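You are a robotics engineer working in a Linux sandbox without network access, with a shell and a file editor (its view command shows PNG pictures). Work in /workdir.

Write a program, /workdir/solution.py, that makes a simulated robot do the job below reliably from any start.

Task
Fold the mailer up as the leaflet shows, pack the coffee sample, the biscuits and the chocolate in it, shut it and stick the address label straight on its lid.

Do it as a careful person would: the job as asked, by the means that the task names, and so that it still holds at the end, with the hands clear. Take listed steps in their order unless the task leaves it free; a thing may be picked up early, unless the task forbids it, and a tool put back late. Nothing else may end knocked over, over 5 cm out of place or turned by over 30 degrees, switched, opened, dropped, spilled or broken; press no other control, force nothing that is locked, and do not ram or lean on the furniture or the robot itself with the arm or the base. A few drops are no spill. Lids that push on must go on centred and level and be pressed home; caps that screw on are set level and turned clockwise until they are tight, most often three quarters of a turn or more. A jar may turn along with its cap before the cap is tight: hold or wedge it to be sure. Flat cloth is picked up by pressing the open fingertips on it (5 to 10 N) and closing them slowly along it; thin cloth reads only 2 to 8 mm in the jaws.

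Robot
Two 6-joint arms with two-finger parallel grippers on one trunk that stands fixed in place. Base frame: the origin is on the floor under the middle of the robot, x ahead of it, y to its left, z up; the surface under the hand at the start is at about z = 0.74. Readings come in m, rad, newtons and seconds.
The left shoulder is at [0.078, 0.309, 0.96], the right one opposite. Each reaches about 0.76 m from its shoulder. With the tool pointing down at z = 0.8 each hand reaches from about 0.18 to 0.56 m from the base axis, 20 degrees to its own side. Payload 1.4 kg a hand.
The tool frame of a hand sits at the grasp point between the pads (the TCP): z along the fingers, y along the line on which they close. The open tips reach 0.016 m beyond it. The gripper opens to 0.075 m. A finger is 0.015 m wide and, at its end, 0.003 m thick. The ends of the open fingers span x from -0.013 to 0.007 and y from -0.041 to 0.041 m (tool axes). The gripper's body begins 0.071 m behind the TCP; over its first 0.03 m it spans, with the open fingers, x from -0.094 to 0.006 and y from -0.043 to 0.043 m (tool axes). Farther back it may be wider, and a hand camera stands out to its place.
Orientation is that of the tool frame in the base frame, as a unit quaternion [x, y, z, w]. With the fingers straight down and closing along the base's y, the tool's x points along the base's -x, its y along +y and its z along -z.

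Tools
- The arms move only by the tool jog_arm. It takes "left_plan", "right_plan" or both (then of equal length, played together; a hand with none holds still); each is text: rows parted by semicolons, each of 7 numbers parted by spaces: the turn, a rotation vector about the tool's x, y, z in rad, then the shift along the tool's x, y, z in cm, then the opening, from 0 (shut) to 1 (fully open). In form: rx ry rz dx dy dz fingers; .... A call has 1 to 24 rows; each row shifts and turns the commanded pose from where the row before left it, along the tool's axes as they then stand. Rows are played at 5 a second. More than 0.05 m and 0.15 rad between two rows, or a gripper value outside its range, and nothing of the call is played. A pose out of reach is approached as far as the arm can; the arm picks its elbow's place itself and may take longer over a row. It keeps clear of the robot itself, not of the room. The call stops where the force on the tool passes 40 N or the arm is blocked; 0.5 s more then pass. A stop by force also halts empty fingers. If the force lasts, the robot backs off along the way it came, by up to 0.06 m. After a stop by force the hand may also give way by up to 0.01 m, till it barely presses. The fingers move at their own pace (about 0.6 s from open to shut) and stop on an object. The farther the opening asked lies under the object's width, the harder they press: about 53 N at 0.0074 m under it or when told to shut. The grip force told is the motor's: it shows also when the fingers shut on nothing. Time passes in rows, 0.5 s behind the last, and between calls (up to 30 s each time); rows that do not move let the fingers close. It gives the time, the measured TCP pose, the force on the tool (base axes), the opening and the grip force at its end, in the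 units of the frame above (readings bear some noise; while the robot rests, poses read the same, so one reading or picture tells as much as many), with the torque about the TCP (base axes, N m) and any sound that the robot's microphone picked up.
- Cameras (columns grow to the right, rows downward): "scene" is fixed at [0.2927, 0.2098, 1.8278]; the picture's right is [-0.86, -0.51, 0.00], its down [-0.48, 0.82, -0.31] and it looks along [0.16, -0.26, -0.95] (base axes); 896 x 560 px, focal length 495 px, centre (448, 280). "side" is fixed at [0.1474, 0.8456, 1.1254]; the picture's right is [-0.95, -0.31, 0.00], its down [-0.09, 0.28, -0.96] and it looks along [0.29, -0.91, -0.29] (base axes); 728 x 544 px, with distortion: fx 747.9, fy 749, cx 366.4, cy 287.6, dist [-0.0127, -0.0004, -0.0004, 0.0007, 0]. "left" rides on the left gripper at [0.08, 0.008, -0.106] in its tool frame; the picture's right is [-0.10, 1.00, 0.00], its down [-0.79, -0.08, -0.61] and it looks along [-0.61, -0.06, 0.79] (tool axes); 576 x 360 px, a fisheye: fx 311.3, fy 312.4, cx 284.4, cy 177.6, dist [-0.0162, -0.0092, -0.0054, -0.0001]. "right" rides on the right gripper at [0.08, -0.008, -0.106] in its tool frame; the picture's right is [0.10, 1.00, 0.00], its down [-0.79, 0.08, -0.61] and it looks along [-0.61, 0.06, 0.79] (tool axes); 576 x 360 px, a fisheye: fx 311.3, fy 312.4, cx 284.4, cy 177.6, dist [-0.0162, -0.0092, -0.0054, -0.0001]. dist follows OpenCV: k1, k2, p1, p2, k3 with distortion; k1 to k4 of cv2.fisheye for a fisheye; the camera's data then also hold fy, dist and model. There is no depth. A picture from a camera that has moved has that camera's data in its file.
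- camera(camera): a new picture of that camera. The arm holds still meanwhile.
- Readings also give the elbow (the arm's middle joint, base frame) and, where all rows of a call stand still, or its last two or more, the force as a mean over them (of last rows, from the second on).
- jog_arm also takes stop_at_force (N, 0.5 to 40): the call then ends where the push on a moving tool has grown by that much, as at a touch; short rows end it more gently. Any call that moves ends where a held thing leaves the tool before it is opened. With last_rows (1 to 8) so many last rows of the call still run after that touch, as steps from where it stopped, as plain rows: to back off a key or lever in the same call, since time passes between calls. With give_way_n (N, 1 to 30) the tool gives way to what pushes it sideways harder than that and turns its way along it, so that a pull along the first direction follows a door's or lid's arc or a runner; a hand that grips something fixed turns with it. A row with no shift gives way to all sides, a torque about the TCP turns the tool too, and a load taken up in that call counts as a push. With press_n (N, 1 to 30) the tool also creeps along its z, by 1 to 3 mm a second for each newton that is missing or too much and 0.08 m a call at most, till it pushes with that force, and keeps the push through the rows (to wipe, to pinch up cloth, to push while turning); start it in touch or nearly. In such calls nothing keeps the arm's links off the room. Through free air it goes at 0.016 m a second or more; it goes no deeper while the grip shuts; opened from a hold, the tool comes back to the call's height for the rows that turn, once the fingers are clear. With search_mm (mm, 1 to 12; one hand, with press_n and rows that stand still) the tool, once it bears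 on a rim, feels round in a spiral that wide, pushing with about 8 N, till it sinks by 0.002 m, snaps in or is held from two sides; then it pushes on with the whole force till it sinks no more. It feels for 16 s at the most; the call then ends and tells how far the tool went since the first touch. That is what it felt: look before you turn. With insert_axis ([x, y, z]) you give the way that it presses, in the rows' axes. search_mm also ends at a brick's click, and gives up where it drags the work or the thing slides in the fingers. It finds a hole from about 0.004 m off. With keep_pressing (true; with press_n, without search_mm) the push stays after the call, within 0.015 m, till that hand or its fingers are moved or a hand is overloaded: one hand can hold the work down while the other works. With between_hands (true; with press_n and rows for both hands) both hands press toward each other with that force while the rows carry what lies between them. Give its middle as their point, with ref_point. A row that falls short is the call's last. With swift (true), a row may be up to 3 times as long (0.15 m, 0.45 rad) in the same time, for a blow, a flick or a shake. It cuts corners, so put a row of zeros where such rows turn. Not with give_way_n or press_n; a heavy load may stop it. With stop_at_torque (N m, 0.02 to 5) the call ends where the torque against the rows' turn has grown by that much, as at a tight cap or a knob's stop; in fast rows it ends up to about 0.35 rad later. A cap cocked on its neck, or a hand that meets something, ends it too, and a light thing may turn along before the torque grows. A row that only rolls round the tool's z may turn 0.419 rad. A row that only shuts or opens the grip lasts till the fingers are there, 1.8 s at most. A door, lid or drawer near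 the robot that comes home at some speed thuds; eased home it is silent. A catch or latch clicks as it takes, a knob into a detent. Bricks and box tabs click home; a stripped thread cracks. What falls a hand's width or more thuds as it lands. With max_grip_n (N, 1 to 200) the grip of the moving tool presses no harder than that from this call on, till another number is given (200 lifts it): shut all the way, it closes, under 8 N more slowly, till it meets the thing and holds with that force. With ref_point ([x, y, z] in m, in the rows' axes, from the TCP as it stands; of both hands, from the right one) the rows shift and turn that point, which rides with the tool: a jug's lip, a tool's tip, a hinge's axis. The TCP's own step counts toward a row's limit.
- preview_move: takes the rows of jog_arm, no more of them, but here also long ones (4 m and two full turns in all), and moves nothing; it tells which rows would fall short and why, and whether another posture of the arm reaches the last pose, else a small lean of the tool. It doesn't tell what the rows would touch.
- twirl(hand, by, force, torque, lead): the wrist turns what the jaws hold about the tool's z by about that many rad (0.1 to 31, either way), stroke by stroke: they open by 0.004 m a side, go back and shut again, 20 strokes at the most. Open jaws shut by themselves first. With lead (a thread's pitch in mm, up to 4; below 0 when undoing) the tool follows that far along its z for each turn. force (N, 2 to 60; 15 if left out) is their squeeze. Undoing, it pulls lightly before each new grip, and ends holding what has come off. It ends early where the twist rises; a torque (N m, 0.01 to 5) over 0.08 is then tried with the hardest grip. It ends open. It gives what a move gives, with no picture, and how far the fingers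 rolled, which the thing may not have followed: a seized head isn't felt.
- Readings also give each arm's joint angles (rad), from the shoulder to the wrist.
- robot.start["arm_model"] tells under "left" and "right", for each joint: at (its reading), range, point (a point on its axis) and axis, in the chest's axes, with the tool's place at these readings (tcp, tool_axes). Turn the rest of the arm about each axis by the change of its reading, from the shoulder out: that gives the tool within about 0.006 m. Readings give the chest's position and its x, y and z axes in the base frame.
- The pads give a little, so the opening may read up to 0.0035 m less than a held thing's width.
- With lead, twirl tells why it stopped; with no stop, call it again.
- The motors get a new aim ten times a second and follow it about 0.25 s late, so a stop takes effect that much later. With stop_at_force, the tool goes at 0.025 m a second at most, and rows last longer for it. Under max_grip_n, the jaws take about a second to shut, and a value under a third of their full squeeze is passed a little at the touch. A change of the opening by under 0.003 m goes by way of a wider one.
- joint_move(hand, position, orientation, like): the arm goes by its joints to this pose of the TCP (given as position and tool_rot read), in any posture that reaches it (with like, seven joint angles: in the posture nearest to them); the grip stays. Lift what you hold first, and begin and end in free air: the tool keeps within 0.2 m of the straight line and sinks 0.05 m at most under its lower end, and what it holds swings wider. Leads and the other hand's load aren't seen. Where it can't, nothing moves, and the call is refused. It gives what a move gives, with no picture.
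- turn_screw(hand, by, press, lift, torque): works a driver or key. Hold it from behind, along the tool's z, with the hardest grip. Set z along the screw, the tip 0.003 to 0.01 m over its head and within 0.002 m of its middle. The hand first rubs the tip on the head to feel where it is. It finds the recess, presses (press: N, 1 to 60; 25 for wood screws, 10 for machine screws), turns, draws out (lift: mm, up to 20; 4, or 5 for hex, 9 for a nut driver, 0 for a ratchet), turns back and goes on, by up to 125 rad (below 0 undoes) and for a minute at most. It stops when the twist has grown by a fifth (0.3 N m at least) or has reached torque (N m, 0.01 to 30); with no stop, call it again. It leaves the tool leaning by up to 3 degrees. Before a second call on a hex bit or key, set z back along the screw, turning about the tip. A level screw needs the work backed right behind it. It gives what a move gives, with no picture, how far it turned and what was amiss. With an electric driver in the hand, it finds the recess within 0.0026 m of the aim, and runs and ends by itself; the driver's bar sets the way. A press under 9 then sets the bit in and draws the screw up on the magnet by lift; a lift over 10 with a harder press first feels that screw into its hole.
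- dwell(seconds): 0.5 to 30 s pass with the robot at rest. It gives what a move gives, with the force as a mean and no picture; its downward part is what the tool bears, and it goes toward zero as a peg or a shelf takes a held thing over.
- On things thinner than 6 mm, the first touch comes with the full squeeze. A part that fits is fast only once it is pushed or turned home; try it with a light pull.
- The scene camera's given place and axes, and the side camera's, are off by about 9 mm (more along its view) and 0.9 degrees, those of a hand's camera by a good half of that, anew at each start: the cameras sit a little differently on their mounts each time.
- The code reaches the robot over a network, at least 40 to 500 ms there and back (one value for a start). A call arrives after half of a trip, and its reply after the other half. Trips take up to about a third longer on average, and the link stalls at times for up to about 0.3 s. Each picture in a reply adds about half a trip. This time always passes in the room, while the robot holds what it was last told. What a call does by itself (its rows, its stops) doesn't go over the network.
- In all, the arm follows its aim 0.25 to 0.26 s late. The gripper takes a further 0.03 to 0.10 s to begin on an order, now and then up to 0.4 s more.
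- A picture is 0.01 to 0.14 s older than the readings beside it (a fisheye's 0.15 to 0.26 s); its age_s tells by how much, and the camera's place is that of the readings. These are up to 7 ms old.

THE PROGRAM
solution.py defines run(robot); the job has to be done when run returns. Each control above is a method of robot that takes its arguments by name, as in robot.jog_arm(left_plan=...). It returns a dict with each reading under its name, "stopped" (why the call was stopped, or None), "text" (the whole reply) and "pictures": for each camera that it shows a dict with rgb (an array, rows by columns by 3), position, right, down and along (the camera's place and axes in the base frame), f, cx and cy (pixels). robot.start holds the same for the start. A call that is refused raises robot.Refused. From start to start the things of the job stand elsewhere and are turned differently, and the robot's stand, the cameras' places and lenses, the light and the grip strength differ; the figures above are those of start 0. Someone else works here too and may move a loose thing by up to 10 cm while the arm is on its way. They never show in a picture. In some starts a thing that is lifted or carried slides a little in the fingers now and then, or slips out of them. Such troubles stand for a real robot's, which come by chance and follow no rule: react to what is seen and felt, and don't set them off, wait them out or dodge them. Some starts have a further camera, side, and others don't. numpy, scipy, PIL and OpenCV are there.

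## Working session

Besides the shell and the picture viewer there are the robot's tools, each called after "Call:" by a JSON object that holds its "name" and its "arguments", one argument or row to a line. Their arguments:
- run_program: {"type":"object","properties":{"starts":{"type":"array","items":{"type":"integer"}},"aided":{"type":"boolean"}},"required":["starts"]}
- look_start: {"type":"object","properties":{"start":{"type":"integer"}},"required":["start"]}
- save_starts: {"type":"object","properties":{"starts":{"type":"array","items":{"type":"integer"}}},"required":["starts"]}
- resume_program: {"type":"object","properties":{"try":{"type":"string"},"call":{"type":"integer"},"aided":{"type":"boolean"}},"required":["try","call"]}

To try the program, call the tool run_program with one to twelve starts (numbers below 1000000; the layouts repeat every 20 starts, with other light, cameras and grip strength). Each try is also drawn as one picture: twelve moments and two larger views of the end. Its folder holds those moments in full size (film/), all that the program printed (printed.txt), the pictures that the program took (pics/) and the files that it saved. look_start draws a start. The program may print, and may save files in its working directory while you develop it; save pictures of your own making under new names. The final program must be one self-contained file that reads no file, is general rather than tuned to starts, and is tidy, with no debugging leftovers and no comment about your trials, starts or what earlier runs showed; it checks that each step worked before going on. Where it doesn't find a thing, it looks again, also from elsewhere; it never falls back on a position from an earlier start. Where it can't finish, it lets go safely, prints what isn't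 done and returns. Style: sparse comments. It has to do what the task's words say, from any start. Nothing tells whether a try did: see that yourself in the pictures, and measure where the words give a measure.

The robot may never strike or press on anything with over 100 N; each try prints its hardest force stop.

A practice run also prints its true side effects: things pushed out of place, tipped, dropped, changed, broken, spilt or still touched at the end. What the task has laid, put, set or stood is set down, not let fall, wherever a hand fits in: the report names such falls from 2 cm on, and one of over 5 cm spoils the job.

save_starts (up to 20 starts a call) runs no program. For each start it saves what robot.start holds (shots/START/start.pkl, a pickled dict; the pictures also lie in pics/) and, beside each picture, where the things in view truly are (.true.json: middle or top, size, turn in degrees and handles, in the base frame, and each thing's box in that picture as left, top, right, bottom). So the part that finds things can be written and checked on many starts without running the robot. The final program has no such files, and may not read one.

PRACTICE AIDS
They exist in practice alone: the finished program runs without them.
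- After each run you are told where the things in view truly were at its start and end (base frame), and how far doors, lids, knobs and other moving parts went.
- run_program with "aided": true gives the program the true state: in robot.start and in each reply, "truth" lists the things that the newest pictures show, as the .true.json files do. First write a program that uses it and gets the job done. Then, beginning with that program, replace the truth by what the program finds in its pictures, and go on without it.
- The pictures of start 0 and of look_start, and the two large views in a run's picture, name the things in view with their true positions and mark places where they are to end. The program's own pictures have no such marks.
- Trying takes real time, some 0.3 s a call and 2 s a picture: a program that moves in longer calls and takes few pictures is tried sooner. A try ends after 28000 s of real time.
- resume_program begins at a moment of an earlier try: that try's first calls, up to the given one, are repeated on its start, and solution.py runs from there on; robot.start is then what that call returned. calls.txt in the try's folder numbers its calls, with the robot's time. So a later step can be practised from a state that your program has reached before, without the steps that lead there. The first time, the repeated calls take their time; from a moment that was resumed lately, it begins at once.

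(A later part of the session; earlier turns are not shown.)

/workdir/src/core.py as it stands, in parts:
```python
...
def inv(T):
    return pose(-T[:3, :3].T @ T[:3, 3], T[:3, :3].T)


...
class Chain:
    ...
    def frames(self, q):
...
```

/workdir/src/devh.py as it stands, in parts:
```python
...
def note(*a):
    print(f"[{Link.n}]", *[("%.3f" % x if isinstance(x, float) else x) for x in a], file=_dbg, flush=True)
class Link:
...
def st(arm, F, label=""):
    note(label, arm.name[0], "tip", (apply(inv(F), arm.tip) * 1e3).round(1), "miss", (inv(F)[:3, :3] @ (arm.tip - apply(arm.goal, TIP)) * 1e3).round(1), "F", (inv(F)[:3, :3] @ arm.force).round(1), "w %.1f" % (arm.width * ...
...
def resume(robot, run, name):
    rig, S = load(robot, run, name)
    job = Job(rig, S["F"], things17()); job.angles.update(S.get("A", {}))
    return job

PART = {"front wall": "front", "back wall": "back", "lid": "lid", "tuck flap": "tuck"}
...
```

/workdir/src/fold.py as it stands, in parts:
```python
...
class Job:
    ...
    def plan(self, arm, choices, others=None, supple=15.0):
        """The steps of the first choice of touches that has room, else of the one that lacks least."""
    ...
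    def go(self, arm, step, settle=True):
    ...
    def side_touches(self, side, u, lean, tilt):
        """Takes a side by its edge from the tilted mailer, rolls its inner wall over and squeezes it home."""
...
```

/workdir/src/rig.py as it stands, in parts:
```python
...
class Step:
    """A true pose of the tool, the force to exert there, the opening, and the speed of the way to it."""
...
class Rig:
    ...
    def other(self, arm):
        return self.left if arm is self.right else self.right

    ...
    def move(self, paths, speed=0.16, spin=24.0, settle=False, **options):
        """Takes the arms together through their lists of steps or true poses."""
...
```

```bash
cd /workdir; cat src/fold.py
```

```text
def heading(d):
    return np.degrees(np.arctan2(d[1], d[0]))


def pad(turn, width, side):
    """The end of the inner pad of that finger which stands toward the given direction."""
    return vec(0.001, np.sign(turn[:, 1] @ side) * width / 2, 0.016)


class Job:
    def __init__(self, rig, frame, things):
        self.rig, self.frame, self.things = rig, frame, things
        self.angles = dict.fromkeys(NAMES, 0.0)

    def blocks(self, angles={}, without=(), margin=0.005):
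        card = card_blocks(self.frame, {**self.angles, **angles}, margin)
        return [TABLE_BLOCK, *self.things, *(b for b in card if b[0] not in without)]

    def touch(self, at, turn, tip=TIP, width=0.0, give=(0, 0, 0), push=(0, 0, 0), speed=None, angles={}, without=()):
        """A touch given in the mailer's frame."""
        W = self.frame[:3, :3]
        return Touch(apply(self.frame, at), W @ turn, self.blocks(angles, without), vec(*tip), width, give, W @ push, speed, angles)

    def on(self, name, point, angles={}):
        """Where a point of the flat blank (mm) lies once the creases are bent."""
        return apply(fold({**self.angles, **angles})[NAMES.index(name)], vec(*point) / 1000)

    def clearance(self, arm, steps=None):
        other = self.rig.other(arm)
        return Clearance(arm, other, [Step(other.goal)] if steps is None else steps)

    def plan(self, arm, choices, others=None, supple=15.0):
        """The steps of the first choice of touches that has room, else of the one that lacks least."""
        best, clearance = None, self.clearance(arm, others)
        for k, touches in enumerate(choices):
            steps, (lack, what) = fit_path(clearance, touches, supple)
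            if best is None or lack < best[0]:
                best, self.planned = (lack, what, steps, k), touches
            if lack < 0.002:
                break
        note("  plan", arm.name, "lack %.1f" % (best[0] * 1e3), best[1], "choice", best[3])
        if best[0] > 0.007:
            raise Failed(f"the {arm.name} hand has no room ({best[1]})")
        return best[2]

    def go(self, arm, step, settle=True):
        step = step if isinstance(step, Step) else Step(step)
        self.let_go(arm)
        width = arm.grip * OPEN if step.width is None else step.width
        way = find_way(self.clearance(arm), step.pose, width, self.blocks(margin=0.012))
        if way is None:
            raise Failed(f"the {arm.name} hand has no free way")
        self.rig.move({arm: [Step(T, width=width) for T in way]}, speed=0.22, spin=32, settle=settle)

    def perform(self, arm, steps, speed=0.08):
        self.go(arm, steps[0])
        self.rig.move({arm: steps[1:]}, speed=speed, spin=30)

    def park(self, arm):
        if gap(arm.goal, parked(arm))[0] > 0.02:
            self.go(arm, parked(arm), settle=False)

    def hold(self, arm, spots, work, swept, force):
        """Presses the mailer down at one of the spots (u, v, opening), clear of the other hand's work."""
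        def touches(u, v, width, web):
            path = [self.touch((u, v, z), tool(web, 10), TIP, width, (0, 40, 80)) for z in (0.03, 0.005)]
            path[1].blocks = swept
            return path

        outward = heading(self.frame[:3, :3].T @ (self.frame[:3, 3] - arm.chain.point[0]))
        above, down = self.plan(arm, [touches(*spot, outward + turn) for spot in spots for turn in (0, 10)], work, 0.1)
        self.go(arm, above)
        corners = apply(down.pose, [(x, 0, 0.016) for x in (-0.0055, 0.0065)])
        T = pose((TABLE + 2 * HALF - corners[:, 2].min()) * UP) @ down.pose
        self.rig.move({arm: [Step(pose(0.004 * UP) @ T, speed=0.05), Step(T, -3 * UP, speed=0.007), Step(T, -force * UP)]})
        arm.holding = down

    def work(self, arm, choices, spots, force=20):
        """Plans for one hand while the other holds the mailer down, and brings both to their places."""
        other = self.rig.other(arm)
        steps = self.plan(arm, choices, [])
        swept = list({b[1].tobytes(): b for t in self.planned for b in self.blocks(t.angles) + self.blocks()}.values())
        held = other.holding and any(np.linalg.norm(apply(inv(self.frame), other.tip)[:2] - s[:2]) < 0.012 for s in spots)
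        if held:
            T = other.holding.pose
            stay = Touch(apply(T, TIP), T[:3, :3], swept, TIP, other.holding.width, (0, 0, 0))
            held = fit_path(self.clearance(other, steps), [stay])[1][0] < 0.004
        if not held:
            self.park(other)
        self.go(arm, steps[0])
        if not held:
            self.hold(other, spots, steps, swept, force)
        return steps[1:]

    def let_go(self, arm, rise=0.025):
        if arm.holding:
            self.rig.move({arm: [Step(arm.goal), Step(pose(rise * UP) @ arm.goal)]}, speed=0.08)
            arm.holding = None

    def pinch_ear(self, arm, side, to=None):
        """Takes a standing back ear between the fingers, so that it could turn the back wall to an angle."""
        name, now = f"{side} back ear", self.angles["back"]
        point = (90, SIDES[side] * 119, 0)
        turns = [] if to is None else list(np.linspace(now, to, 7)[1:])

        def touches(lean):
            turn, at = tool(0, lean), self.on(name, point)
            path = [self.touch(at - d * turn[:, 2], turn, width=0.04) for d in (0.04, 0.0)]
            return path + [self.touch(self.on(name, point, {"back": a}), tool(0, lean + a - now), push=-7 * UP,
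                                      angles={"back": a}, without=(name,)) for a in turns]

        steps = self.plan(arm, map(touches, (10, 20, 0, 30) if to is None else min(52 - to + now, 10) + vec(0, 4, -5, 8)))
        self.perform(arm, steps[:2])
        self.rig.settle(arm, within=0.0015)
        self.rig.set_width(arm, 0)
        note("  pinched", arm.width)
        return steps[2:]

    def swing_back_wall(self, arm, to):
        hinge = self.frame @ pose((0.059, 0, 0))
        grasp, now = inv(hinge) @ arm.goal, self.angles["back"]
        path = [Step(hinge @ pose(0 * UP, rot((0, -1, 0), a - now)) @ grasp, -4 * UP) for a in np.linspace(now, to, 5)[1:]]
        self.rig.move({arm: path}, speed=0.06, spin=25)
        self.angles["back"] = to

    def carry(self, arm, goal):
        """Slides the mailer over the table by what the hand holds."""
        grasp = inv(self.frame) @ arm.goal
        self.rig.move({arm: [blend(self.frame, goal, s) @ grasp for s in (0.25, 0.5, 0.75, 1)]}, speed=0.07, spin=20, settle=True)
        self.frame = goal

    def release(self, arm, width=0.035, back=0.045):
        self.rig.set_width(arm, width)
        self.rig.move({arm: arm.goal @ pose((0, 0, -back))}, speed=0.1)

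    def lift_edge(self, arm, name, hinge, out, radius, to, spots, lift=3.0, flat=True):
        """Raises a panel by pressing a corner of one pad against its free edge and following its arc."""
        hinge, out = vec(*hinge), vec(*out)
        axis, edge = np.cross(out, UP), hinge + radius * out
        lean, force, width = (8, 4 + lift, 0.045) if flat else (18, lift, 0.045)

        def touches(web, tilt):
            turn = tool(web, lean, heading(-out)) @ rot((0, 1, 0), tilt)
            turn = rz(4 * np.sign(tilt * turn[:, 0] @ np.cross(out, UP))) @ turn
            kw = dict(turn=turn, tip=pad(turn, width, out) - vec(0.0055 * np.sign(tilt), 0, 0), width=width)
            path = [self.touch(edge + 0.007 * out + z * UP, speed=0.04, **kw) for z in (0.025, 0.005)]
            kw.update(without=(name,))
            for gap, down, inward, speed in ((6, 5, 0, 0.006), (6, 2, 0, 0.01), (-3, 2, 3, 0.006), (-3, 9, 3, 0.01),
                                             (-1, 5, force + 1, 0.003), (0, 0, force, 0.001))[:6 if flat else 3]:
                path.append(self.touch(edge + gap / 1000 * out, push=-down * UP - inward * out, speed=speed, **kw))
            for a in np.linspace(0, to, 6)[1:]:
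                R = rot(axis, a)
                push = R @ (min(a / 20, 1) * lift * UP - force * out)
                path.append(self.touch(hinge + radius * R @ out, push=push, speed=0.015 if flat else 0.04, angles={name: a}, **kw))
            return path + [self.touch(hinge + radius * R @ out + 0.02 * out, angles={name: 0.5 * to}, **kw)]

        steps = self.work(arm, (touches(web, tilt) for tilt in (-4, -14, 6, -24, 16) for web in self.webs(arm, out)), spots)
        self.rig.move({arm: steps}, speed=0.08)
        self.angles[name] = 0.5 * to - 4

    def webs(self, arm, out):
        """The two headings of the webs for closing along a direction, the easier first."""
        natural = heading(self.frame[:3, :3].T @ (self.frame[:3, 3] - arm.chain.point[0]))
        return sorted(heading(out) + vec(90, -90), key=lambda web: abs(wrap(web - natural)))

    def fold_over(self, arm, name, hinge, out, radius, edge, spots, carried=(), seconds=0.5, force=3.0, press=10, lean=40, rolls=((0, 0),)):
        """Gets under a raised panel, lays it right over and presses the crease."""
        hinge, out = vec(*hinge), vec(*out)
        axis, start = np.cross(out, UP), self.angles[name]

        def touches(web, roll, aside):
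            def turn(a):
                late = np.interp(a, (30, 110), (0, 1))
                return rot(-out, aside * late) @ tool(web + roll * late, np.interp(a, (35, 135), (lean, 12)), heading(-out))

            def along(a, push=0, shown=None):
                R = rot(axis, a)
                at = hinge + R @ (radius * out - 0.004 * UP)
                return self.touch(at, turn(a), push=R @ UP * push, angles={name: shown or a}, give=(15, 20, 30), without=(name, *carried))

            path = [self.touch(hinge + r * out + z * UP, turn(0), give=(15, 20, 30), without=(name,) * (r < edge))
                    for r, z in ((edge + 0.012, 0.03), (edge + 0.008, 0.006), (radius + 0.006, 0.005))]
            path += [along(a, force) for a in (max(start, 20), 45, 65, 85, 110)]
            path += [replace(along(a), push=self.frame[:3, :3] @ (-force * out - down * UP)) for a, down in ((130, 1), (150, 3), (165, 6), (172, press))]
            return path + [along(a, 0, max(a, 95)) for a in (150, 120, 90, 70)]

        steps = self.work(arm, (touches(web, *roll) for roll in rolls for web in self.webs(arm, out)), spots)
        self.rig.move({arm: steps[:-4]}, speed=0.07, spin=30)
        self.rig.robot.dwell(seconds=seconds)
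        self.rig.move({arm: steps[-4:]}, speed=0.1, spin=30)
        self.angles[name] = 95.0

    def sweep_ear(self, arm, side, spots, to=168, seconds=0.5):
        """Swings a front ear of the standing wall inward with the closed fingers."""
        name, s = f"{side} front ear", SIDES[side]

        def along(a, radius=42, off=6, height=14, force=0.0, shown=None):
            angles = {"front": min(self.angles["front"], 92), name: a}
            at, face = (self.on(name, (-59 - height, s * (90 + radius), z - off), angles) for z in (0, 1))
            turn = tool(s * np.interp(a, (0, 170), (45, 0)), np.interp(a, (0, 90, 170), (32, 18, 0)), -s * min(a, 90) * 0.7)
            return self.touch(at, turn, give=(15, 20, 50), push=force * unit(face - at), angles={**angles, name: shown or a})

        now = self.angles[name]
        path = [along(now, off=18, height=height) for height in (85, 14)]
        path += [along(a, force=2) for a in np.linspace(now + 10, to, 9)]
        path += [along(a, shown=max(a, 88)) for a in (140, 110, 80)] + [along(80, off=12, height=85, shown=88)]
        steps = self.work(arm, [path], spots, 18)
        self.rig.move({arm: steps[:-4]}, speed=0.07, spin=30)
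        self.rig.robot.dwell(seconds=seconds)
        self.rig.move({arm: steps[-4:]}, speed=0.1, spin=30)
        self.angles[name] = 88.0

    def side_touches(self, side, u, lean, tilt):
        """Takes a side by its edge from the tilted mailer, rolls its inner wall over and squeezes it home."""
        s, parts = SIDES[side], [f"{side} {part}" for part in ("outer", "top", "inner")]
        inward, start, bent = vec(0, -s, 0), self.angles[parts[0]], self.angles[parts[1]] + self.angles[parts[2]]
        flat, path, frames = self.frame, [], []

        def add(outer, roll, radius, off=1.5, aside=0, depth=0, gap=0, width=0.05, finger=-1, force=1.0, give=(8, 12, 0), share=0, free=False):
            angles = dict(zip(parts, (outer, roll / 2, roll / 2)))
            p, face = (self.on(parts[2], (u, s * (171.3 + radius), z - off), angles) for z in (0, 1))
            turn = rot((1, 0, 0), -s * (aside + share * tilt)) @ tool(0, lean)
            tip = pad(turn, width, finger * inward)
            down = rot((1, 0, 0), -s * (aside + share * tilt)) @ -UP
            self.frame = flat @ pose(0.0932 * inward - HALF * UP, rot((1, 0, 0), s * share * tilt)) @ pose(HALF * UP - 0.0932 * inward)
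            path.append(self.touch(p + (depth * down - gap * inward) / 1000, turn, tip, width, give, force * unit(face - p),
                                   angles=angles, without=() if free else parts))
            frames.append(self.frame)
            self.frame = flat

        for depth, gap in ((-12, 10), (28, 8), (28, 0)):
            add(start, bent, 68, 0, 22, depth, gap, force=0, share=1, free=gap > 0)
        for outer, share in ((start + 18, 0.5), (start + 36, 0), (max(start + 40, 55), 0)):
            add(outer - 5, bent + 10, 68, 0, 22, 28, -2, share=share)
        for outer, roll, aside in ((68, 15, 15), (80, 15, 10), (91, 25, 10), (91, 50, 18), (91, 75, 22), (91, 98, 22)):
            add(outer, max(roll, bent), 40, 2, aside, width=0.045, force=1.5, give=(12, 12, 0))
        add(91, 98, 42, 2, 10, width=0, force=1.5)
        add(91, 98, 45, 2, width=0.062, finger=1, force=1.5)
        for roll, radius, width in ((115, 47, 0.057), (135, 50, 0.05), (152, 50, 0.038), (168, 48, 0.025), (180, 46, 0.014)):
            add(90, roll, radius, 2, width=width, finger=1, force=2, give=(0, 10, 0))
        self.frames = frames
        return path

    def roll_side(self, side):
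        """The other hand must be gripping the mailer at its own side."""
        arm = self.rig.arms[side]
        other = self.rig.other(arm)
        grasp, push = inv(self.frame) @ other.goal, other.push
        choices = [self.side_touches(side, u, lean, 12) for u, lean in ((-5, 20), (0, 25))]
        holds = [Step(frame @ grasp, push) for frame in self.frames]
        steps = self.plan(arm, choices, [holds[0], holds[-1]])
        self.rig.move({other: holds[0]}, speed=0.05, spin=12, settle=True)
        flat, self.frame = self.frame, self.frames[0]
        self.go(arm, steps[0])
        self.frame = flat
        self.rig.move({arm: steps[1:3]}, speed=0.05)
        self.rig.move({arm: steps[3:5], other: holds[3:5]}, speed=0.05, spin=12)
        self.rig.move({arm: steps[5:]}, speed=0.06)
```

```bash
cd /workdir; cat src/calib.py src/devh.py src/x2.py; cat b.sh d.sh fake.py
```

```text
def on_table(x, y, yaw):
    return pose((x, y, TABLE + HALF), rz(yaw))


def heading_of(T):
    return np.degrees(np.arctan2(T[1, 0], T[0, 0]))


def find_blank(view):
    """The flat blank's frame in a picture of the whole table, by matching its outline."""
    step, lo, hi = 0.005, vec(-0.15, -0.75), vec(0.95, 0.7)
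    a, b = np.meshgrid(np.arange(lo[0], hi[0], step), np.arange(lo[1], hi[1], step), indexing="ij")
    top = sample(view.clean, view.project(np.stack([a, b, 0 * a + TABLE], -1)))
    wood = np.nanmedian(top[(a > 0.2) & (a < 0.7) & (np.abs(b) < 0.5)])
    card = np.nan_to_num(np.clip((top - wood - 0.12) / 0.08, -1, 1)).astype(np.float32)
    best = (-np.inf, None)
    for yaw in range(-60, 61, 3):
        mask = np.zeros((141, 141), np.uint8)
        for _, _, _, pts in PANELS.values():
            cv2.fillPoly(mask, [np.round((pts @ rz(yaw)[:2, :2].T / step)[:, ::-1] + 70).astype(np.int32)], 1)
        template = 2.0 * mask - cv2.dilate(mask, np.ones((9, 9), np.uint8))
        score = cv2.matchTemplate(card, template.astype(np.float32), cv2.TM_CCORR) / np.abs(template).sum()
        i, j = np.unravel_index(score.argmax(), score.shape)
        if score[i, j] > best[0]:
            best = (score[i, j], on_table(*(lo + step * vec(i + 70, j + 70)), yaw))
    return best[1] if best[0] > 0.4 else None


def locate_camera(view, frame, loose):
    """The camera's pose in the flat blank's frame and its covariance, or None."""
    best = None
    for turn in (0, -6, 6, -12, 12) if loose else (0,):
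        guess = inv(frame) @ view.T
        guess[:3, :3] = rz(turn) @ guess[:3, :3]
        reaches = (36, 30, 24, 16, 10, 6, 4, 3) if loose else (16, 10, 6, 4, 3)
        x, info, agree, seen = fit_outline([view], lambda x: ([guess @ twist(x)], {}), np.zeros(6), [0.02] * 3 + [0.06] * 3, reaches)
        if agree > max(100, 0.8 * seen):
            floor = np.diag([0.0005] * 3 + [0.002] * 3) ** 2
            best = guess @ twist(x), 0.3 * np.linalg.inv(info + np.eye(6)) + floor
            break
    return best


def tip_points(width):
    return np.array([(0.0055, s * (width / 2 + 0.0012), 0.016) for s in (-1, 1)])


def find_tips(view):
    """Pixels of the two open fingertips in a hand's own picture, or None against a dark ground."""
    out = []
    for guess in view.project(apply(view.tool, tip_points(view.width)), view.told):
        x0, y0 = int(guess[0]) - 30, int(guess[1]) - 34
        roi = view.rgb[y0:y0 + 68, x0:x0 + 60].max(2).astype(np.float32)
        roi = cv2.resize(roi, None, fx=4, fy=4, interpolation=cv2.INTER_CUBIC)
        lo, hi = np.percentile(roi, (3, 55))
        _, label, stats, _ = cv2.connectedComponentsWithStats((roi < (lo + hi) / 2).astype(np.uint8))
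        ys, xs = np.nonzero(label == 1 + np.argmax(stats[1:, 4]))
        end = xs[(ys >= ys.min() + 8) & (ys < ys.min() + 20)]
        if hi < 2.2 * lo or ys.min() < 4 or not len(end) or np.ptp(end) > 56:
            return None
        out.append((x0 + (end.mean() + 0.5) / 4 - 0.5, y0 + ys.min() / 4 - 0.5))
    return np.array(out)


def adjust(rig, frame, sights):
    """Fits both arms, the scene camera and the blank's place to all sights of the blank so far."""
    n = len(CAL_SIGMA)
    part = {rig.left: slice(0, n), rig.right: slice(n, 2 * n), None: slice(2 * n, 2 * n + 6)}
    sigma = np.r_[CAL_SIGMA, CAL_SIGMA, 0.006, 0.006, 0.012, [0.01] * 3]
    x = np.r_[rig.left.cal, rig.right.cal, rig.scene_cal, frame[:2, 3], heading_of(frame)]
    whiten = [np.linalg.inv(np.linalg.cholesky(cov)) for _, _, cov in sights]
    tips = {}
    for view, _, _ in sights:
        if view.arm and view.tips is not None:
            tips.setdefault(view.arm, (view, []))[1].append(view.tips)

    def residuals(x):
        blank, r = on_table(*x[-3:]), [x[:-3] / sigma]
        for (view, seen, _), W in zip(sights, whiten):
            D = inv(blank @ seen) @ rig.placed(view, x[part[view.arm]])
            r.append(W @ np.r_[D[:3, 3], rotvec(D[:3, :3])])
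        for arm, (view, found) in tips.items():
            px = view.project(apply(view.tool, tip_points(view.width)), view.told @ twist(x[part[arm]][12:18]))
            r.append((px - np.median(found, 0)).ravel() / 0.7)
        return np.concatenate(r)

    scale = np.r_[sigma, 0.02, 0.02, 2.0]
    for _ in range(3):
        r = residuals(x)
        J = np.array([(residuals(x + d) - r) * 1000 for d in np.diag(scale) / 1000]).T
        x = x - scale * np.linalg.lstsq(J, r, rcond=None)[0]
    rig.left.cal, rig.right.cal, rig.scene_cal = x[part[rig.left]], x[part[rig.right]], x[part[None]]
    return on_table(*x[-3:]), np.sqrt(np.mean(residuals(x)[len(sigma):] ** 2))


def parked(arm):
    return pose((0.27, arm.side * 0.4, 0.99), tool(arm.side * 10))


def calibration_poses(arm, frame):
    """Varied poses from which the hand's camera sees the blank."""
    centre, base = apply(frame, (0.02, 0, 0)), arm.chain.point[0]
    poses = []
    for ahead, aside, height, lean, swing, roll in (
            (0.0, 0.03, 0.17, 15, 0, 0), (0.03, 0.09, 0.10, 5, 25, -25), (0.02, -0.01, 0.11, 40, -10, 10),
            (-0.01, 0.05, 0.12, 25, 35, 55), (0.05, 0.06, 0.12, 30, -30, -60), (0.0, 0.02, 0.09, 12, 0, 0)):
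        p = centre + vec(ahead, arm.side * aside, height)
        p[0] = max(p[0], 0.31)
        heading = np.degrees(np.arctan2(p[1] - base[1], p[0] - base[0])) + arm.side * swing
        for _ in range(12):
            T = pose(p, tool(heading - arm.side * roll, lean, heading))
            if arm.room(T) > 0.15:
                poses.append(T)
                break
            p = p + 0.015 * unit(np.r_[base[:2] - p[:2], 0])
    return poses


def calibrate(rig):
    """Uses the flat blank as a target to learn where the hands and cameras truly are."""
    for _ in range(3):
        rig.move({a: Step(parked(a), width=OPEN) for a in rig.arms.values()})
        view = rig.look()
        frame = find_blank(view)
        sight = None if frame is None else locate_camera(view, frame, False)
        if sight is None:
            continue
        sights = [(view, *sight)]
        frame, _ = adjust(rig, frame, sights)
        for arm in rig.arms.values():
            for T in calibration_poses(arm, frame):
                rig.move({arm: T})
                view = rig.look(arm)
                view.tips = find_tips(view)
                sight = locate_camera(view, frame, sum(v.arm is arm for v, _, _ in sights) < 3)
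                if sight is not None:
                    sights.append((view, *sight))
                    frame, misfit = adjust(rig, frame, sights)
            rig.move({arm: parked(arm)})
        counts = [sum(v.arm is arm for v, _, _ in sights) for arm in rig.arms.values()]
        note("calibration", counts, misfit)
        if min(counts) >= 4 and misfit < 2.0:
            return frame
    raise Failed("the flat mailer could not be found and measured")


import pickle, glob, os, sys, time, traceback
np.set_printoptions(suppress=True, linewidth=220, precision=3)
_dbg = open("dbg.txt", "w")
def note(*a):
    print(f"[{Link.n}]", *[("%.3f" % x if isinstance(x, float) else x) for x in a], file=_dbg, flush=True)
class Link:
    n = 0; truth = {}; last = None
    def __init__(s, robot): s.r = robot; s.start = robot.start; s.Refused = robot.Refused
    def __getattr__(s, name):
        def call(**kw):
            r = getattr(s.r, name)(**kw); Link.n += 1
            t = r.get("truth")
            if t: Link.truth = {x["name"]: x for x in t}
            if name != "camera": Link.last = r
            if r.get("stopped"): note("STOPPED", r["stopped"][:400])
            for l in r["text"].split("\n"):
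                if l.split(":")[0] not in KNOWN and name != "camera" and not l.startswith(("left", "right", "chest", "stopped")): note("TEXT", l[:200])
            return r
        return call
KNOWN = {"time_s", "", "stops so far"}
def short(n): return "".join(w[0].upper() if w in ("left", "right") else w[:5] for w in n.split()[1:] if w != "wall")
def tr(rig, label="", cams=("scene",), only=None):
    A = {}; m = None
    for c in cams:
        r = rig.robot.camera(camera=c)
        for n, t in Link.truth.items():
            if "now" in t: A[short(n)] = t["now"]
            if n == "mailer": m = t
    note(label, m and (m["centre"], m["yaw"] + 90, m["tilt"]), " ".join(f"{k}={v:.0f}" for k, v in sorted(A.items()) if abs(v) >= 0.7))
def st(arm, F, label=""):
    note(label, arm.name[0], "tip", (apply(inv(F), arm.tip) * 1e3).round(1), "miss", (inv(F)[:3, :3] @ (arm.tip - apply(arm.goal, TIP)) * 1e3).round(1), "F", (inv(F)[:3, :3] @ arm.force).round(1), "w %.1f" % (arm.width * 1e3))
def save(name, rig, **state):
    link, rig.robot = rig.robot, None; mv = rig.__dict__.pop('move', None)
    pickle.dump((Link.n, rig, state), open(f"ck_{name}.pkl", "wb"), protocol=4); rig.robot = link; note("CHECKPOINT", name)
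    if mv: rig.move = mv
def load(robot, run, name):
    Link.n, rig, state = pickle.load(open(f"/workdir/runs/{run}/ck_{name}.pkl", "rb")); rig.robot = robot
    for a in rig.arms.values(): a.__dict__.setdefault('push', np.zeros(3)); a.__dict__.setdefault('holding', Step(pose(0.004*UP)@a.goal,width=a.width) if a.push[2]<-10 else None)
    return rig, state
def run(robot):
    import types
    mod = types.ModuleType("sol"); sys.modules["sol"] = mod
    for k, v in list(globals().items()):
        if isinstance(v, type) and v.__module__ == __name__: v.__module__ = "sol"; setattr(mod, k, v)
    try: main(Link(robot))
    except Exception: note(traceback.format_exc()); print("CRASH")
def preview(rig, paths):
    kw = {}
    for a, Ts in paths.items():
        cur, rows = a.sent, []
        for T in Ts:
            T = a.as_read(T); s = inv(cur) @ T; cur = T
            rows.append(" ".join("%.5f" % x for x in [*rotvec(s[:3, :3]), *s[:3, 3] * 100, a.grip]))
        kw[a.name + "_plan"] = ";".join(rows)
    return rig.robot.r.preview_move(**kw)
VERBOSE = FAKE = False
def trace(t, tilt, lack, names):
    if VERBOSE:
        note("     key", t.at, "tilt", tilt, {n: round(float(l) * 1e3, 1) for n, l in zip(names, lack) if l > 0.0005})
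def things17():
    return [block("board", pose((0.499, 0.298, 0.753), rz(-6)), rectangle(0.29, 0.16), 0.013, 0.012),
            block("feeder", pose((0.462, -0.367, 0.779), rz(-11)), rectangle(0.15, 0.12), 0.039, 0.018),
            block("leaflet", pose((0.75, -0.11, 0.87), rz(-6) @ rot((0, 1, 0), -62)), rectangle(0.3, 0.44), 0.004, 0.02)]
def true_frame():
    m = Link.truth["mailer"]; return on_table(*m["centre"][:2], m["yaw"] + 90)
def keep(name, job):
    save(name, job.rig, F=job.frame, A=job.angles)
def resume(robot, run, name):
    rig, S = load(robot, run, name)
    job = Job(rig, S["F"], things17()); job.angles.update(S.get("A", {}))
    return job

PART = {"front wall": "front", "back wall": "back", "lid": "lid", "tuck flap": "tuck"}
for _s in SIDES: PART.update({f"{_s} outer wall": f"{_s} outer", f"{_s} wall top": f"{_s} top", f"{_s} inner wall": f"{_s} inner", f"{_s} lid wing": f"{_s} wing", f"{_s} front ear": f"{_s} front ear", f"{_s} back ear": f"{_s} back ear"})
OFF17 = pose((-0.014, 0.001, 0))
def sync(job, label="", arm=None, **fake):
    if FAKE:
        job.angles.update({k.replace("_", " "): v for k, v in fake.items()}); return
    A = {}
    for c in ("scene",) + ((arm.name,) if arm else ()) + (("side",) if SIDE else ()):
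        job.rig.robot.camera(camera=c)
        for n, t in Link.truth.items():
            if "now" in t: A[PART.get(n[7:], n)] = t["now"]
            if n == "mailer": m = t; job.frame = OFF17 @ true_frame()
    job.angles.update({k: v for k, v in A.items() if k in NAMES})
    note(label, m["centre"], m["yaw"] + 90, m["tilt"], " ".join(f"{''.join(w[0].upper() if w in SIDES else w[:5] for w in k.split())}={v:.0f}" for k, v in sorted(A.items()) if abs(v) >= 1.5))
SIDE = True
def stepwise(job, name, cams=()):
    """From now on, moves of more than 4 steps are made step by step, with readings."""
    rig = job.rig; move = type(rig).move
    def slow(paths, **kw):
        (arm, steps), = list(paths.items())[:1]
        if FAKE or not isinstance(steps, list) or len(steps) < 5 or not any(isinstance(s, Step) and np.any(s.push) for s in steps): return move(rig, paths, **kw)
        for k, s in enumerate(steps):
            if move(rig, {arm: s}, **kw): return "stopped"
            A = {}
            for c in (*cams, arm.name):
                rig.robot.camera(camera=c); A.update({PART.get(n[7:], n): t["now"] for n, t in Link.truth.items() if "now" in t})
            m = Link.truth.get("mailer", {})
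            st(arm, job.frame, f"{k} {[A.get(n) for n in name]} {m.get('centre')} {m.get('yaw')} t{m.get('tilt')}")
    rig.move = slow
def main(robot):
    job=resume(robot,'044_start17','held'); rig=job.rig
    L,R=rig.left,rig.right
    stepwise(job,['right outer','right top','right inner','front'],())
    job.roll_side('right')
    del rig.move
    rig.set_width(R,0); st(R,job.frame,'squeezed')
    sync(job,'rolled',R,right_outer=90,right_top=90,right_inner=90)
    job.release(R,0.04,0.07); job.release(L,0.03,0.06)
    job.park(R); job.park(L)
    sync(job,'end',R)
    if not FAKE: keep('right',job)
#!/bin/bash
# build a development solution.py from the modules and an experiment
cd /workdir; cat $(cat src/MODULES) src/devh.py src/$1.py > solution.py; python3 -m py_compile solution.py
#!/bin/bash
cd /workdir; n=$(ls runs | tail -1 | cut -c1-3); for d in runs/${n}_*; do echo "== $d"; grep -v "plan .* lack [01]\.[0-9]" $d/dbg.txt | tail -n ${1:-60} | cut -c1-${2:-220}; done
# kinematic stand-in for the robot, to check plans offline:  python3 fake.py [start]
import sys, pickle, os, numpy as np, types
from scipy.spatial.transform import Rotation as Rot
os.chdir('/workdir/tmp')
sol = types.ModuleType('sol'); sys.modules['sol'] = sol
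exec(compile(open('/workdir/solution.py').read(), 'solution.py', 'exec'), sol.__dict__)
class Fake:
    Refused = RuntimeError
    def __init__(s, start):
        s.start = pickle.load(open(f'/workdir/shots/{start}/start.pkl', 'rb')); s.t = 0; s.log = []
        s.T = {h: sol.pose(s.start[h + '_position'], Rot.from_quat(s.start[h + '_tool_rot']).as_matrix()) for h in sol.HANDS}
        s.w = {h: .075 for h in sol.HANDS}
    def reply(s):
        r = dict(stopped=None, text='')
        for h in sol.HANDS:
            T = s.rig.arms[h].aim
            r.update({h + '_position': T[:3, 3], h + '_tool_rot': Rot.from_matrix(T[:3, :3]).as_quat(), h + '_grip_width': max(s.rig.arms[h].grip * .075, 0), h + '_force': np.zeros(3)})
        return r
    def jog_arm(s, **kw):
        for h in sol.HANDS:
            if h + '_plan' in kw:
                rows = np.array([r.split() for r in kw[h + '_plan'].split(';')], float)
                if np.linalg.norm(rows[:, :3], axis=1).max() > .15 or np.linalg.norm(rows[:, 3:6], axis=1).max() > 5: print('ROW TOO LONG', h, np.linalg.norm(rows[:, :3], axis=1).max(), np.linalg.norm(rows[:, 3:6], axis=1).max())
        s.t += len(rows) / 5 + .6
        return s.reply()
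    def dwell(s, seconds): s.t += seconds; return s.reply()
fake = Fake(int(sys.argv[1]) if len(sys.argv) > 1 else 17)
sol.FAKE = True
sol.note = lambda *a: print(*[("%.3f" % x if isinstance(x, float) else x) for x in a])
sol.tr = lambda *a, **k: None
sol.save = lambda *a, **k: None
_load = sol.load
def load(robot, run, name):
    rig, S = _load(robot, run, name); fake.rig = rig; return rig, S
sol.load = load
_init = sol.Rig.__init__
def init(self, robot): _init(self, robot); fake.rig = self
sol.Rig.__init__ = init
sol.fake = fake
import time; t0 = time.time()
try: sol.main(fake)
finally: print('robot time %.0f s, cpu %.0f s' % (fake.t, time.time() - t0))
```

```bash
cd /workdir; ./d.sh 60 220; echo; cat runs/044_start17/dbg.txt | cut -c1-220 | tail -40; ls runs/047_start17 runs/047_start17/film
```

```text
== runs/047_start17
[327] 0 [None, None, None, None] [0.363, -0.025, 0.741] -84.0 t0 r tip [   0.6 -136.9  107.4] miss [4.7 4.4 4.5] F [-0.9 -1.8 -3.1] w 50.0
[329] 1 [None, None, None, None] [0.363, -0.025, 0.741] -84.0 t0 r tip [ -1.1 -99.9 121.3] miss [3.  6.9 3. ] F [-2.  -2.2 -2. ] w 45.0
[331] 2 [None, None, None, None] [0.363, -0.025, 0.741] -84.0 t0 r tip [ -2.  -73.7 124. ] miss [2.1 8.6 2.7] F [-2.2 -3.4 -1.5] w 45.0
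[333] 3 [None, None, None, 84.7] [0.363, -0.025, 0.741] -84.0 t0 r tip [ -2.7 -45.9 119.4] miss [1.3 6.6 0.4] F [-3.6 -3.1 -0.6] w 45.0
[335] 4 [None, None, None, 84.7] [0.363, -0.025, 0.741] -84.0 t0 r tip [ -4.4 -35.7 110.2] miss [-0.4  2.1 -1.2] F [2.3 2.4 0.6] w 45.0
[337] 5 [None, None, None, 84.7] [0.363, -0.025, 0.741] -84.0 t0 r tip [ -6.6 -30.2  93.1] miss [-2.5 -1.6 -3.9] F [ 5.9  2.2 -0.7] w 45.0
[339] 6 [None, None, None, 84.8] [0.363, -0.025, 0.741] -84.0 t0 r tip [ -9.4 -32.2  73.1] miss [-5.3 -6.2 -7. ] F [ 1.3 -0.7  1.6] w 45.0
[341] 7 [0.3, None, None, 84.8] [0.363, -0.025, 0.741] -84.0 t0 r tip [ -7.1 -48.8  67.2] miss [-3.  -3.9 -4.2] F [-1.5 -2.8  0.7] w 0.0
[343] 8 [0.3, None, None, 84.8] [0.363, -0.025, 0.741] -85.0 t0 r tip [ -7.2 -74.   66.9] miss [-3.1 -1.2 -4.1] F [-2.2 -1.5  1.6] w 61.4
[345] 9 [0.3, None, None, 84.8] [0.363, -0.025, 0.741] -85.0 t0 r tip [ -6.6 -77.   54.8] miss [-2.5 -4.6 -2.4] F [0.7 2.3 2.9] w 57.0
[347] 10 [0.3, None, None, 84.8] [0.363, -0.025, 0.741] -85.0 t0 r tip [ -6.3 -82.1  38.7] miss [-2.2 -7.1 -1.6] F [0.1 0.9 2. ] w 50.4
[349] 11 [0.3, -0.3, None, 84.8] [0.362, -0.026, 0.741] -85.0 t0 r tip [ -5.4 -88.1  28.8] miss [-1.3 -7.9 -1.2] F [0.6 1.7 3. ] w 38.2
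[351] 12 [0.3, -0.3, None, None] [0.362, -0.026, 0.741] -85.0 t0 r tip [ -5.2 -96.9  23.5] miss [ -1.1 -10.1  -2.3] F [0.7 1.7 2.1] w 25.2
[353] 13 [0.3, -0.3, None, None] [0.362, -0.026, 0.741] -85.0 t0 r tip [  -3.4 -100.5   24.3] miss [ 0.7 -9.3 -1.2] F [ 4.4  3.8 -2.4] w 14.1
[354] squeezed r tip [  -3.4 -100.8   25. ] miss [ 0.7 -9.6 -0.6] F [ 3.   2.3 -1. ] w 0.0
[357] rolled [0.362, -0.026, 0.741] 5.000 0 back=86 Lbackear=86 Lfrontear=83 Rbackear=92 Rfrontear=31
[366] end [0.357, -0.027, 0.741] 5.000 0 Rbackear=92 Rfrontear=47
[366] CHECKPOINT right

[301]   plan left lack 1.0 left front ear choice 0
[309]   pinched 0.002
[313] back [0.352, -0.029, 0.742] 1.000 0 back=86 front=84 Lbackear=89 Lfrontear=86 Rbackear=92
[313] CHECKPOINT held
[313]   plan right lack 0.0  choice 0
[325] 0 [46.8, 9.1, 8.4, None] [0.355, -0.027, 0.741] -87.0 t0 r tip [  -0.6 -139.7  105.7] miss [3.4 1.6 2.8] F [ 0.3 -1.9 -3.4] w 50.2
[327] 1 [68.5, 7.1, 6.3, None] [0.355, -0.027, 0.741] -87.0 t0 r tip [  -0.9 -101.5  120.4] miss [3.2 2.8 0.7] F [-3.1 -3.8 -0.9] w 50.2
[329] 2 [82.8, 6.7, 6.0, None] [0.355, -0.027, 0.741] -87.0 t0 r tip [ -0.9 -73.3 122.4] miss [3.1 3.6 1. ] F [-2.7 -4.9  0. ] w 50.2
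[331] 3 [None, 11.9, 10.0, None] [0.355, -0.027, 0.741] -88.0 t0 r tip [ -0.6 -50.8 116.5] miss [ 3.5 -2.1 -0.3] F [-3.1 -6.7 -0.3] w 50.3
[333] 4 [None, 11.9, 10.0, None] [0.355, -0.027, 0.741] -88.0 t0 r tip [ -0.9 -50.5 116.5] miss [  3.8 -17.9   9.2] F [-1.3 -5.6  0.4] w 50.3
[335] 5 [None, 12.1, 10.1, None] [0.355, -0.027, 0.741] -88.0 t0 r tip [ -0.9 -50.3 116.5] miss [  4.8 -27.8  24.3] F [-0.2 -2.5  1.8] w 50.3
[337] 6 [None, 12.1, 10.2, None] [0.355, -0.027, 0.741] -88.0 t0 r tip [ -1.  -50.  116.7] miss [  4.7 -30.   42.2] F [ 1.2 -1.4  2.1] w 50.3
[339] 7 [91.0, 9.4, 0.1, None] [0.355, -0.026, 0.741] -88.0 t0 r tip [ -0.9 -78.7 125.9] miss [  3.2 -33.9  54.4] F [-3.7 -4.4  4.1] w 2.2
[341] 8 [None, 8.9, 2.4, None] [0.355, -0.027, 0.741] -88.0 t0 r tip [  0.4 -88.6 120.8] miss [  4.5 -15.8  49.9] F [ 4.9  4.3 -0.3] w 62.1
[343] 9 [74.2, 8.9, 2.6, None] [0.355, -0.027, 0.741] -88.0 t0 r tip [ -4.6 -94.6 106. ] miss [ -0.5 -22.2  48.7] F [2.3 2.1 2.1] w 56.7
[345] 10 [73.2, 9.0, 2.7, None] [0.355, -0.027, 0.741] -88.0 t0 r tip [  -7.7 -102.    89.6] miss [ -3.6 -27.   49.4] F [-0.7 -0.7  2.2] w 50.2
[347] 11 [73.0, 8.8, 2.6, None] [0.355, -0.027, 0.741] -88.0 t0 r tip [  -8.5 -109.3   79.7] miss [ -4.4 -29.2  49.7] F [1.  0.8 1.6] w 38.1
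[349] 12 [72.9, 8.9, 2.6, None] [0.355, -0.027, 0.741] -88.0 t0 r tip [  -8.2 -116.1   75.3] miss [ -4.1 -29.3  49.6] F [1.9 1.1 0.5] w 24.9
[351] 13 [74.1, 8.9, 2.8, None] [0.355, -0.027, 0.741] -88.0 t0 r tip [  -5.4 -118.2   77.1] miss [ -1.3 -27.   51.6] F [ 3.7  2.3 -1.9] w 14.1
[352] squeezed r tip [  -5.7 -116.7   77.6] miss [ -1.6 -25.5  52.1] F [ 0.9  1.8 -0.1] w 2.0
[355] rolled [0.354, -0.027, 0.741] 2.000 0 Lbackear=89 Lfrontear=86 Rbackear=96 Rfrontear=87 Rinner=10 Router=71 Rtop=16
[364] end [0.34, -0.015, 0.742] 4.000 0 Rfrontear=87 Router=49 Rtop=7
[364] CHECKPOINT right
runs/047_start17:
calls.txt
ck_right.pkl
dbg.txt
film
film.png
pics
printed.txt
solution.py

runs/047_start17/film:
00_552s.png
01_552s.png
02_581s.png
03_581s.png
04_581s.png
05_596s.png
06_596s.png
07_612s.png
08_612s.png
09_612s.png
10_613s.png
11_613s.png
```

View /workdir/tmp/m.png

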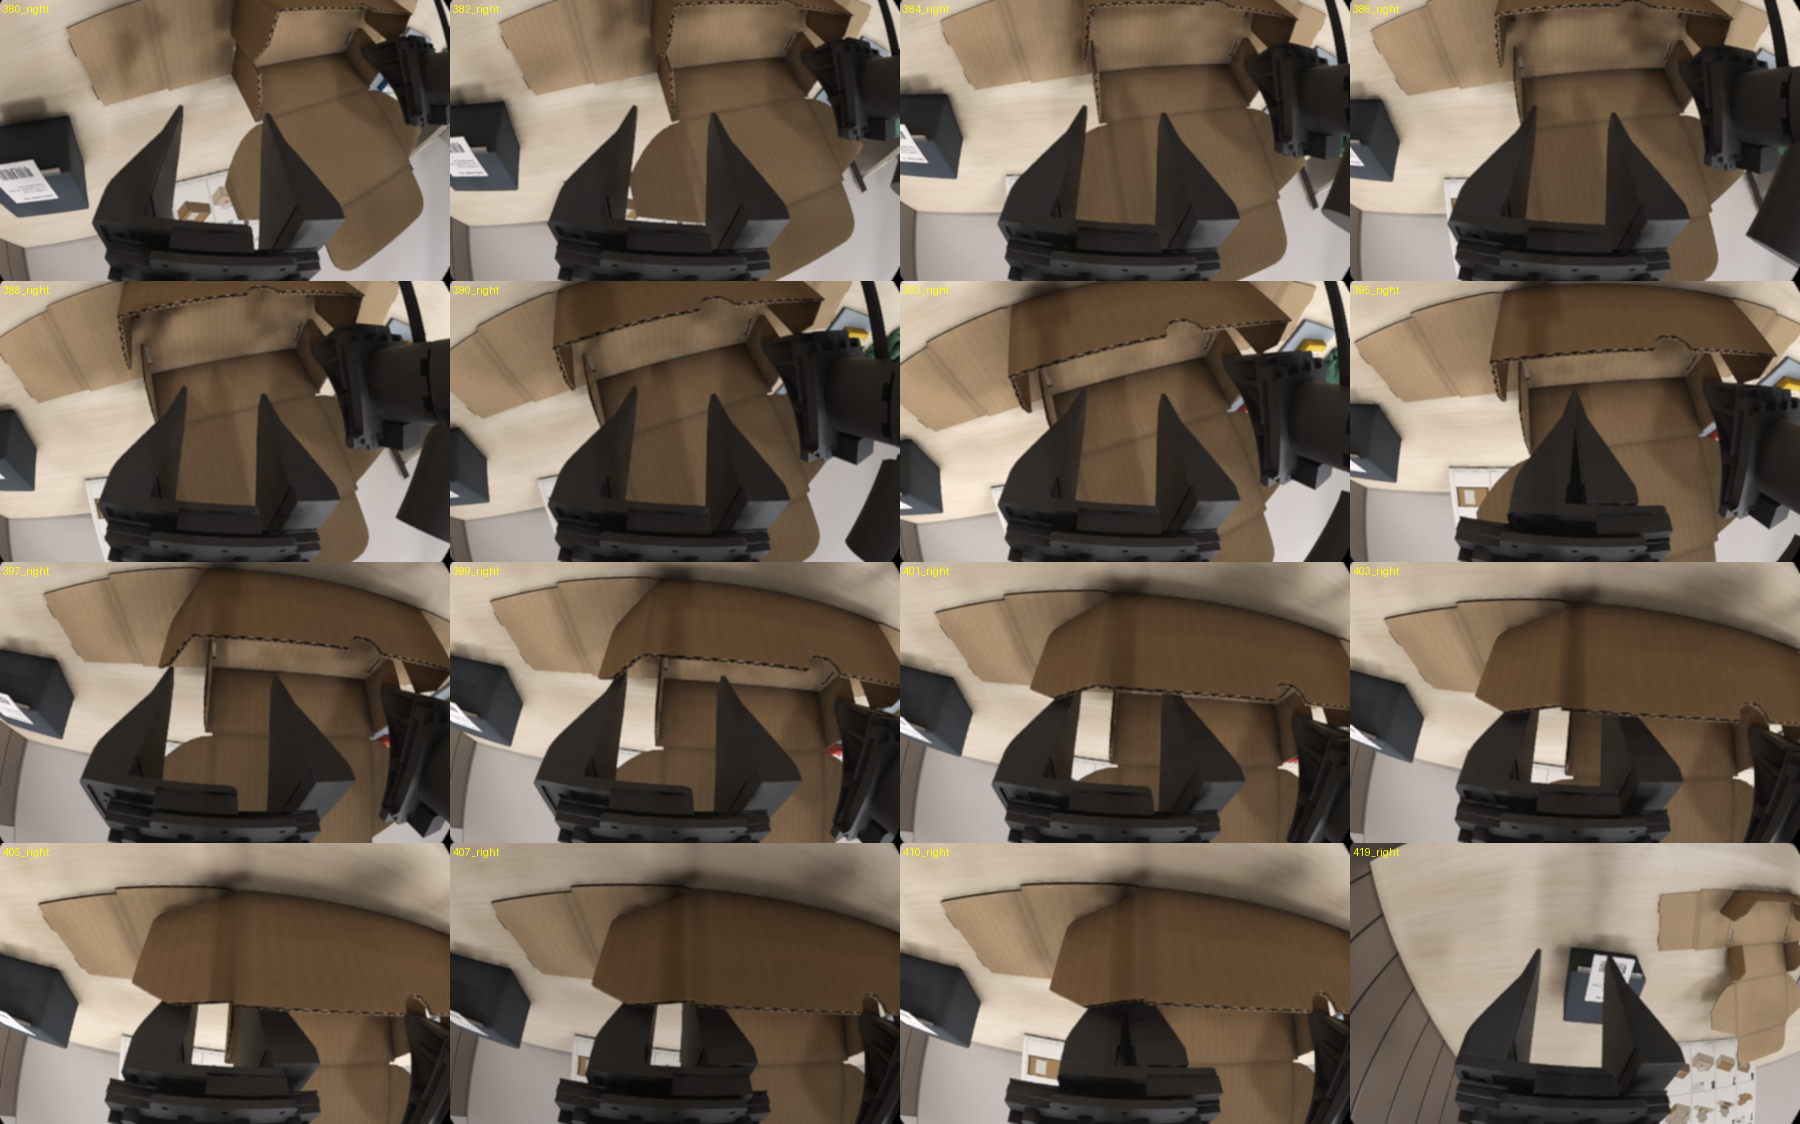

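```bash
cd /workdir; cat > src/x2.py <<'EOF'
def full(job, label, arm):
    A = {}
    for c in ("scene", "side", arm.name):
        job.rig.robot.camera(camera=c); A.update({PART.get(n[7:], n): t["now"] for n, t in Link.truth.items() if "now" in t})
        if "mailer" in Link.truth: m = Link.truth["mailer"]
    note(label, m["centre"], m["yaw"] + 90, m["tilt"], {k: round(v) for k, v in A.items() if abs(v) > 1.5})
    st(arm, job.frame); st(job.rig.other(arm), job.frame)
def main(robot):
    job=resume(robot,'044_start17','held'); rig=job.rig
    L,R=rig.left,rig.right
    note(job.frame, job.angles, L.push)
    self=job; side='right'; arm=R; other=L
    grasp, push = inv(self.frame) @ other.goal, other.push
    choices = [self.side_touches(side, u, lean, 12) for u, lean in ((-5, 20), (0, 25))]
    holds = [Step(frame @ grasp, push) for frame in self.frames]
    steps = self.plan(arm, choices, [holds[0], holds[-1]])
    full(job,'before',R)
    self.rig.move({other: holds[0]}, speed=0.05, spin=12, settle=True)
    full(job,'tilted',R)
    flat, self.frame = self.frame, self.frames[0]
    self.go(arm, steps[0])
    self.frame = flat
    full(job,'0',R)
    for k in (1,2):
        rig.move({arm: steps[k]}, speed=0.05); full(job,str(k),R)
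    for k in (3,4):
        rig.move({arm: steps[k], other: holds[k]}, speed=0.05, spin=12); full(job,str(k),R)
EOF
./b.sh x2
```

```text
(no output)
```

Call:
{"name": "resume_program", "arguments": {
  "try": "044_start17",
  "call": 313,
  "aided": true
}}

```text
start 17: the program ran to its end; ended at 580 s after 35 calls; force stops 0; side effects: gift box left front ear is still touched; gift box left back ear is still touched; gift box right inner is still touched; picture: runs/048_start17/film.png
truly, at the start (base frame, m): mailer middle [0.341, -0.033, 0.741], turned -101.0 degrees; coffee sample middle [0.593, 0.288, 0.756], turned 88.0 degrees; mailer inside top [0.345, -0.034, 0.743], turned -101.0 degrees; biscuits middle [0.499, 0.302, 0.756], turned 79.0 degrees; chocolate middle [0.407, 0.305, 0.756], turned 87.0 degrees; address label middle [0.436, -0.362, 0.815], turned -101.0 degrees; mailer right outer wall middle [0.317, -0.16, 0.741], turned to -0.0 degrees (shut 90.0, open 0.0); mailer right wall top middle [0.309, -0.198, 0.741], turned to 0.0 degrees (shut 90.0, open 0.0); mailer right front ear middle [0.228, -0.13, 0.741], turned to -0.0 degrees (shut 90.0, open 0.0); mailer right back ear middle [0.41, -0.165, 0.741], turned to 0.0 degrees (shut 90.0, open 0.0); mailer front wall middle [0.249, -0.015, 0.741], turned to 0.0 degrees (shut 90.0, open 0.0); mailer back wall middle [0.434, -0.051, 0.741], turned to -0.0 degrees (shut 90.0, open 0.0); mailer right inner wall middle [0.302, -0.235, 0.741], turned to 0.0 degrees (shut 90.0, open 0.0); mailer right lid wing middle [0.504, -0.176, 0.741], turned to 0.0 degrees (shut 90.0, open 0.0); mailer left outer wall middle [0.366, 0.093, 0.741], turned to -0.0 degrees (shut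 90.0, open 0.0); mailer lid middle [0.525, -0.069, 0.741], turned to -0.0 degrees (shut 90.0, open 0.0)
truly, at the end (base frame, m): mailer middle [0.355, -0.028, 0.741], turned -87.0 degrees; coffee sample middle [0.593, 0.288, 0.756], turned 88.0 degrees; mailer inside top [0.359, -0.027, 0.743], turned -87.0 degrees; biscuits middle [0.499, 0.302, 0.756], turned 79.0 degrees; chocolate middle [0.407, 0.305, 0.756], turned 87.0 degrees; address label middle [0.436, -0.362, 0.815], turned -101.0 degrees; mailer left back ear middle [0.386, 0.065, 0.777], turned to 87.8 degrees (shut 90.0, open 0.0); mailer right inner wall middle [0.364, -0.215, 0.8], turned to 10.9 degrees (shut 90.0, open 0.0); mailer left front ear middle [0.315, 0.063, 0.778], turned to 84.5 degrees (shut 90.0, open 0.0); mailer left outer wall middle [0.35, 0.101, 0.742], turned to 0.6 degrees (shut 90.0, open 0.0); mailer right wall top middle [0.363, -0.189, 0.772], turned to 11.7 degrees (shut 90.0, open 0.0); mailer left wall top middle [0.348, 0.14, 0.742], turned to -0.0 degrees (shut 90.0, open 0.0); mailer right outer wall middle [0.361, -0.153, 0.756], turned to 23.9 degrees (shut 90.0, open 0.0); mailer left lid wing middle [0.418, 0.084, 0.87], turned to 0.2 degrees (shut 90.0, open 0.0); mailer back wall middle [0.417, -0.025, 0.777], turned to 86.1 degrees (shut 90.0, open 0.0); mailer right front ear middle [0.324, -0.122, 0.778], turned to 82.8 degrees (shut 90.0, open 0.0)
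truly, parts that move: mailer right outer wall turns from 90 (shut) to 0 (open) degrees: -0 at the start, -0 to 23.9 on the way, 23.9 at the end; mailer right wall top turns from 90 (shut) to 0 (open) degrees: 0 at the start, 0 to 11.7 on the way, 11.7 at the end; mailer right front ear turns from 90 (shut) to 0 (open) degrees: -0 at the start, -0 to 82.8 on the way, 82.8 at the end; mailer right back ear turns from 90 (shut) to 0 (open) degrees: 0 at the start, 0 to 91.8 on the way, 91.8 at the end; mailer front wall turns from 90 (shut) to 0 (open) degrees: 0 at the start, 0 to 84.6 on the way, 84.6 at the end; mailer back wall turns from 90 (shut) to 0 (open) degrees: -0 at the start, -0 to 86.2 on the way, 86.1 at the end; mailer right inner wall turns from 90 (shut) to 0 (open) degrees: 0 at the start, 0 to 10.9 on the way, 10.9 at the end; mailer right lid wing turns from 90 (shut) to 0 (open) degrees: 0 at the start, 0 to 0 on the way, 0 at the end
```

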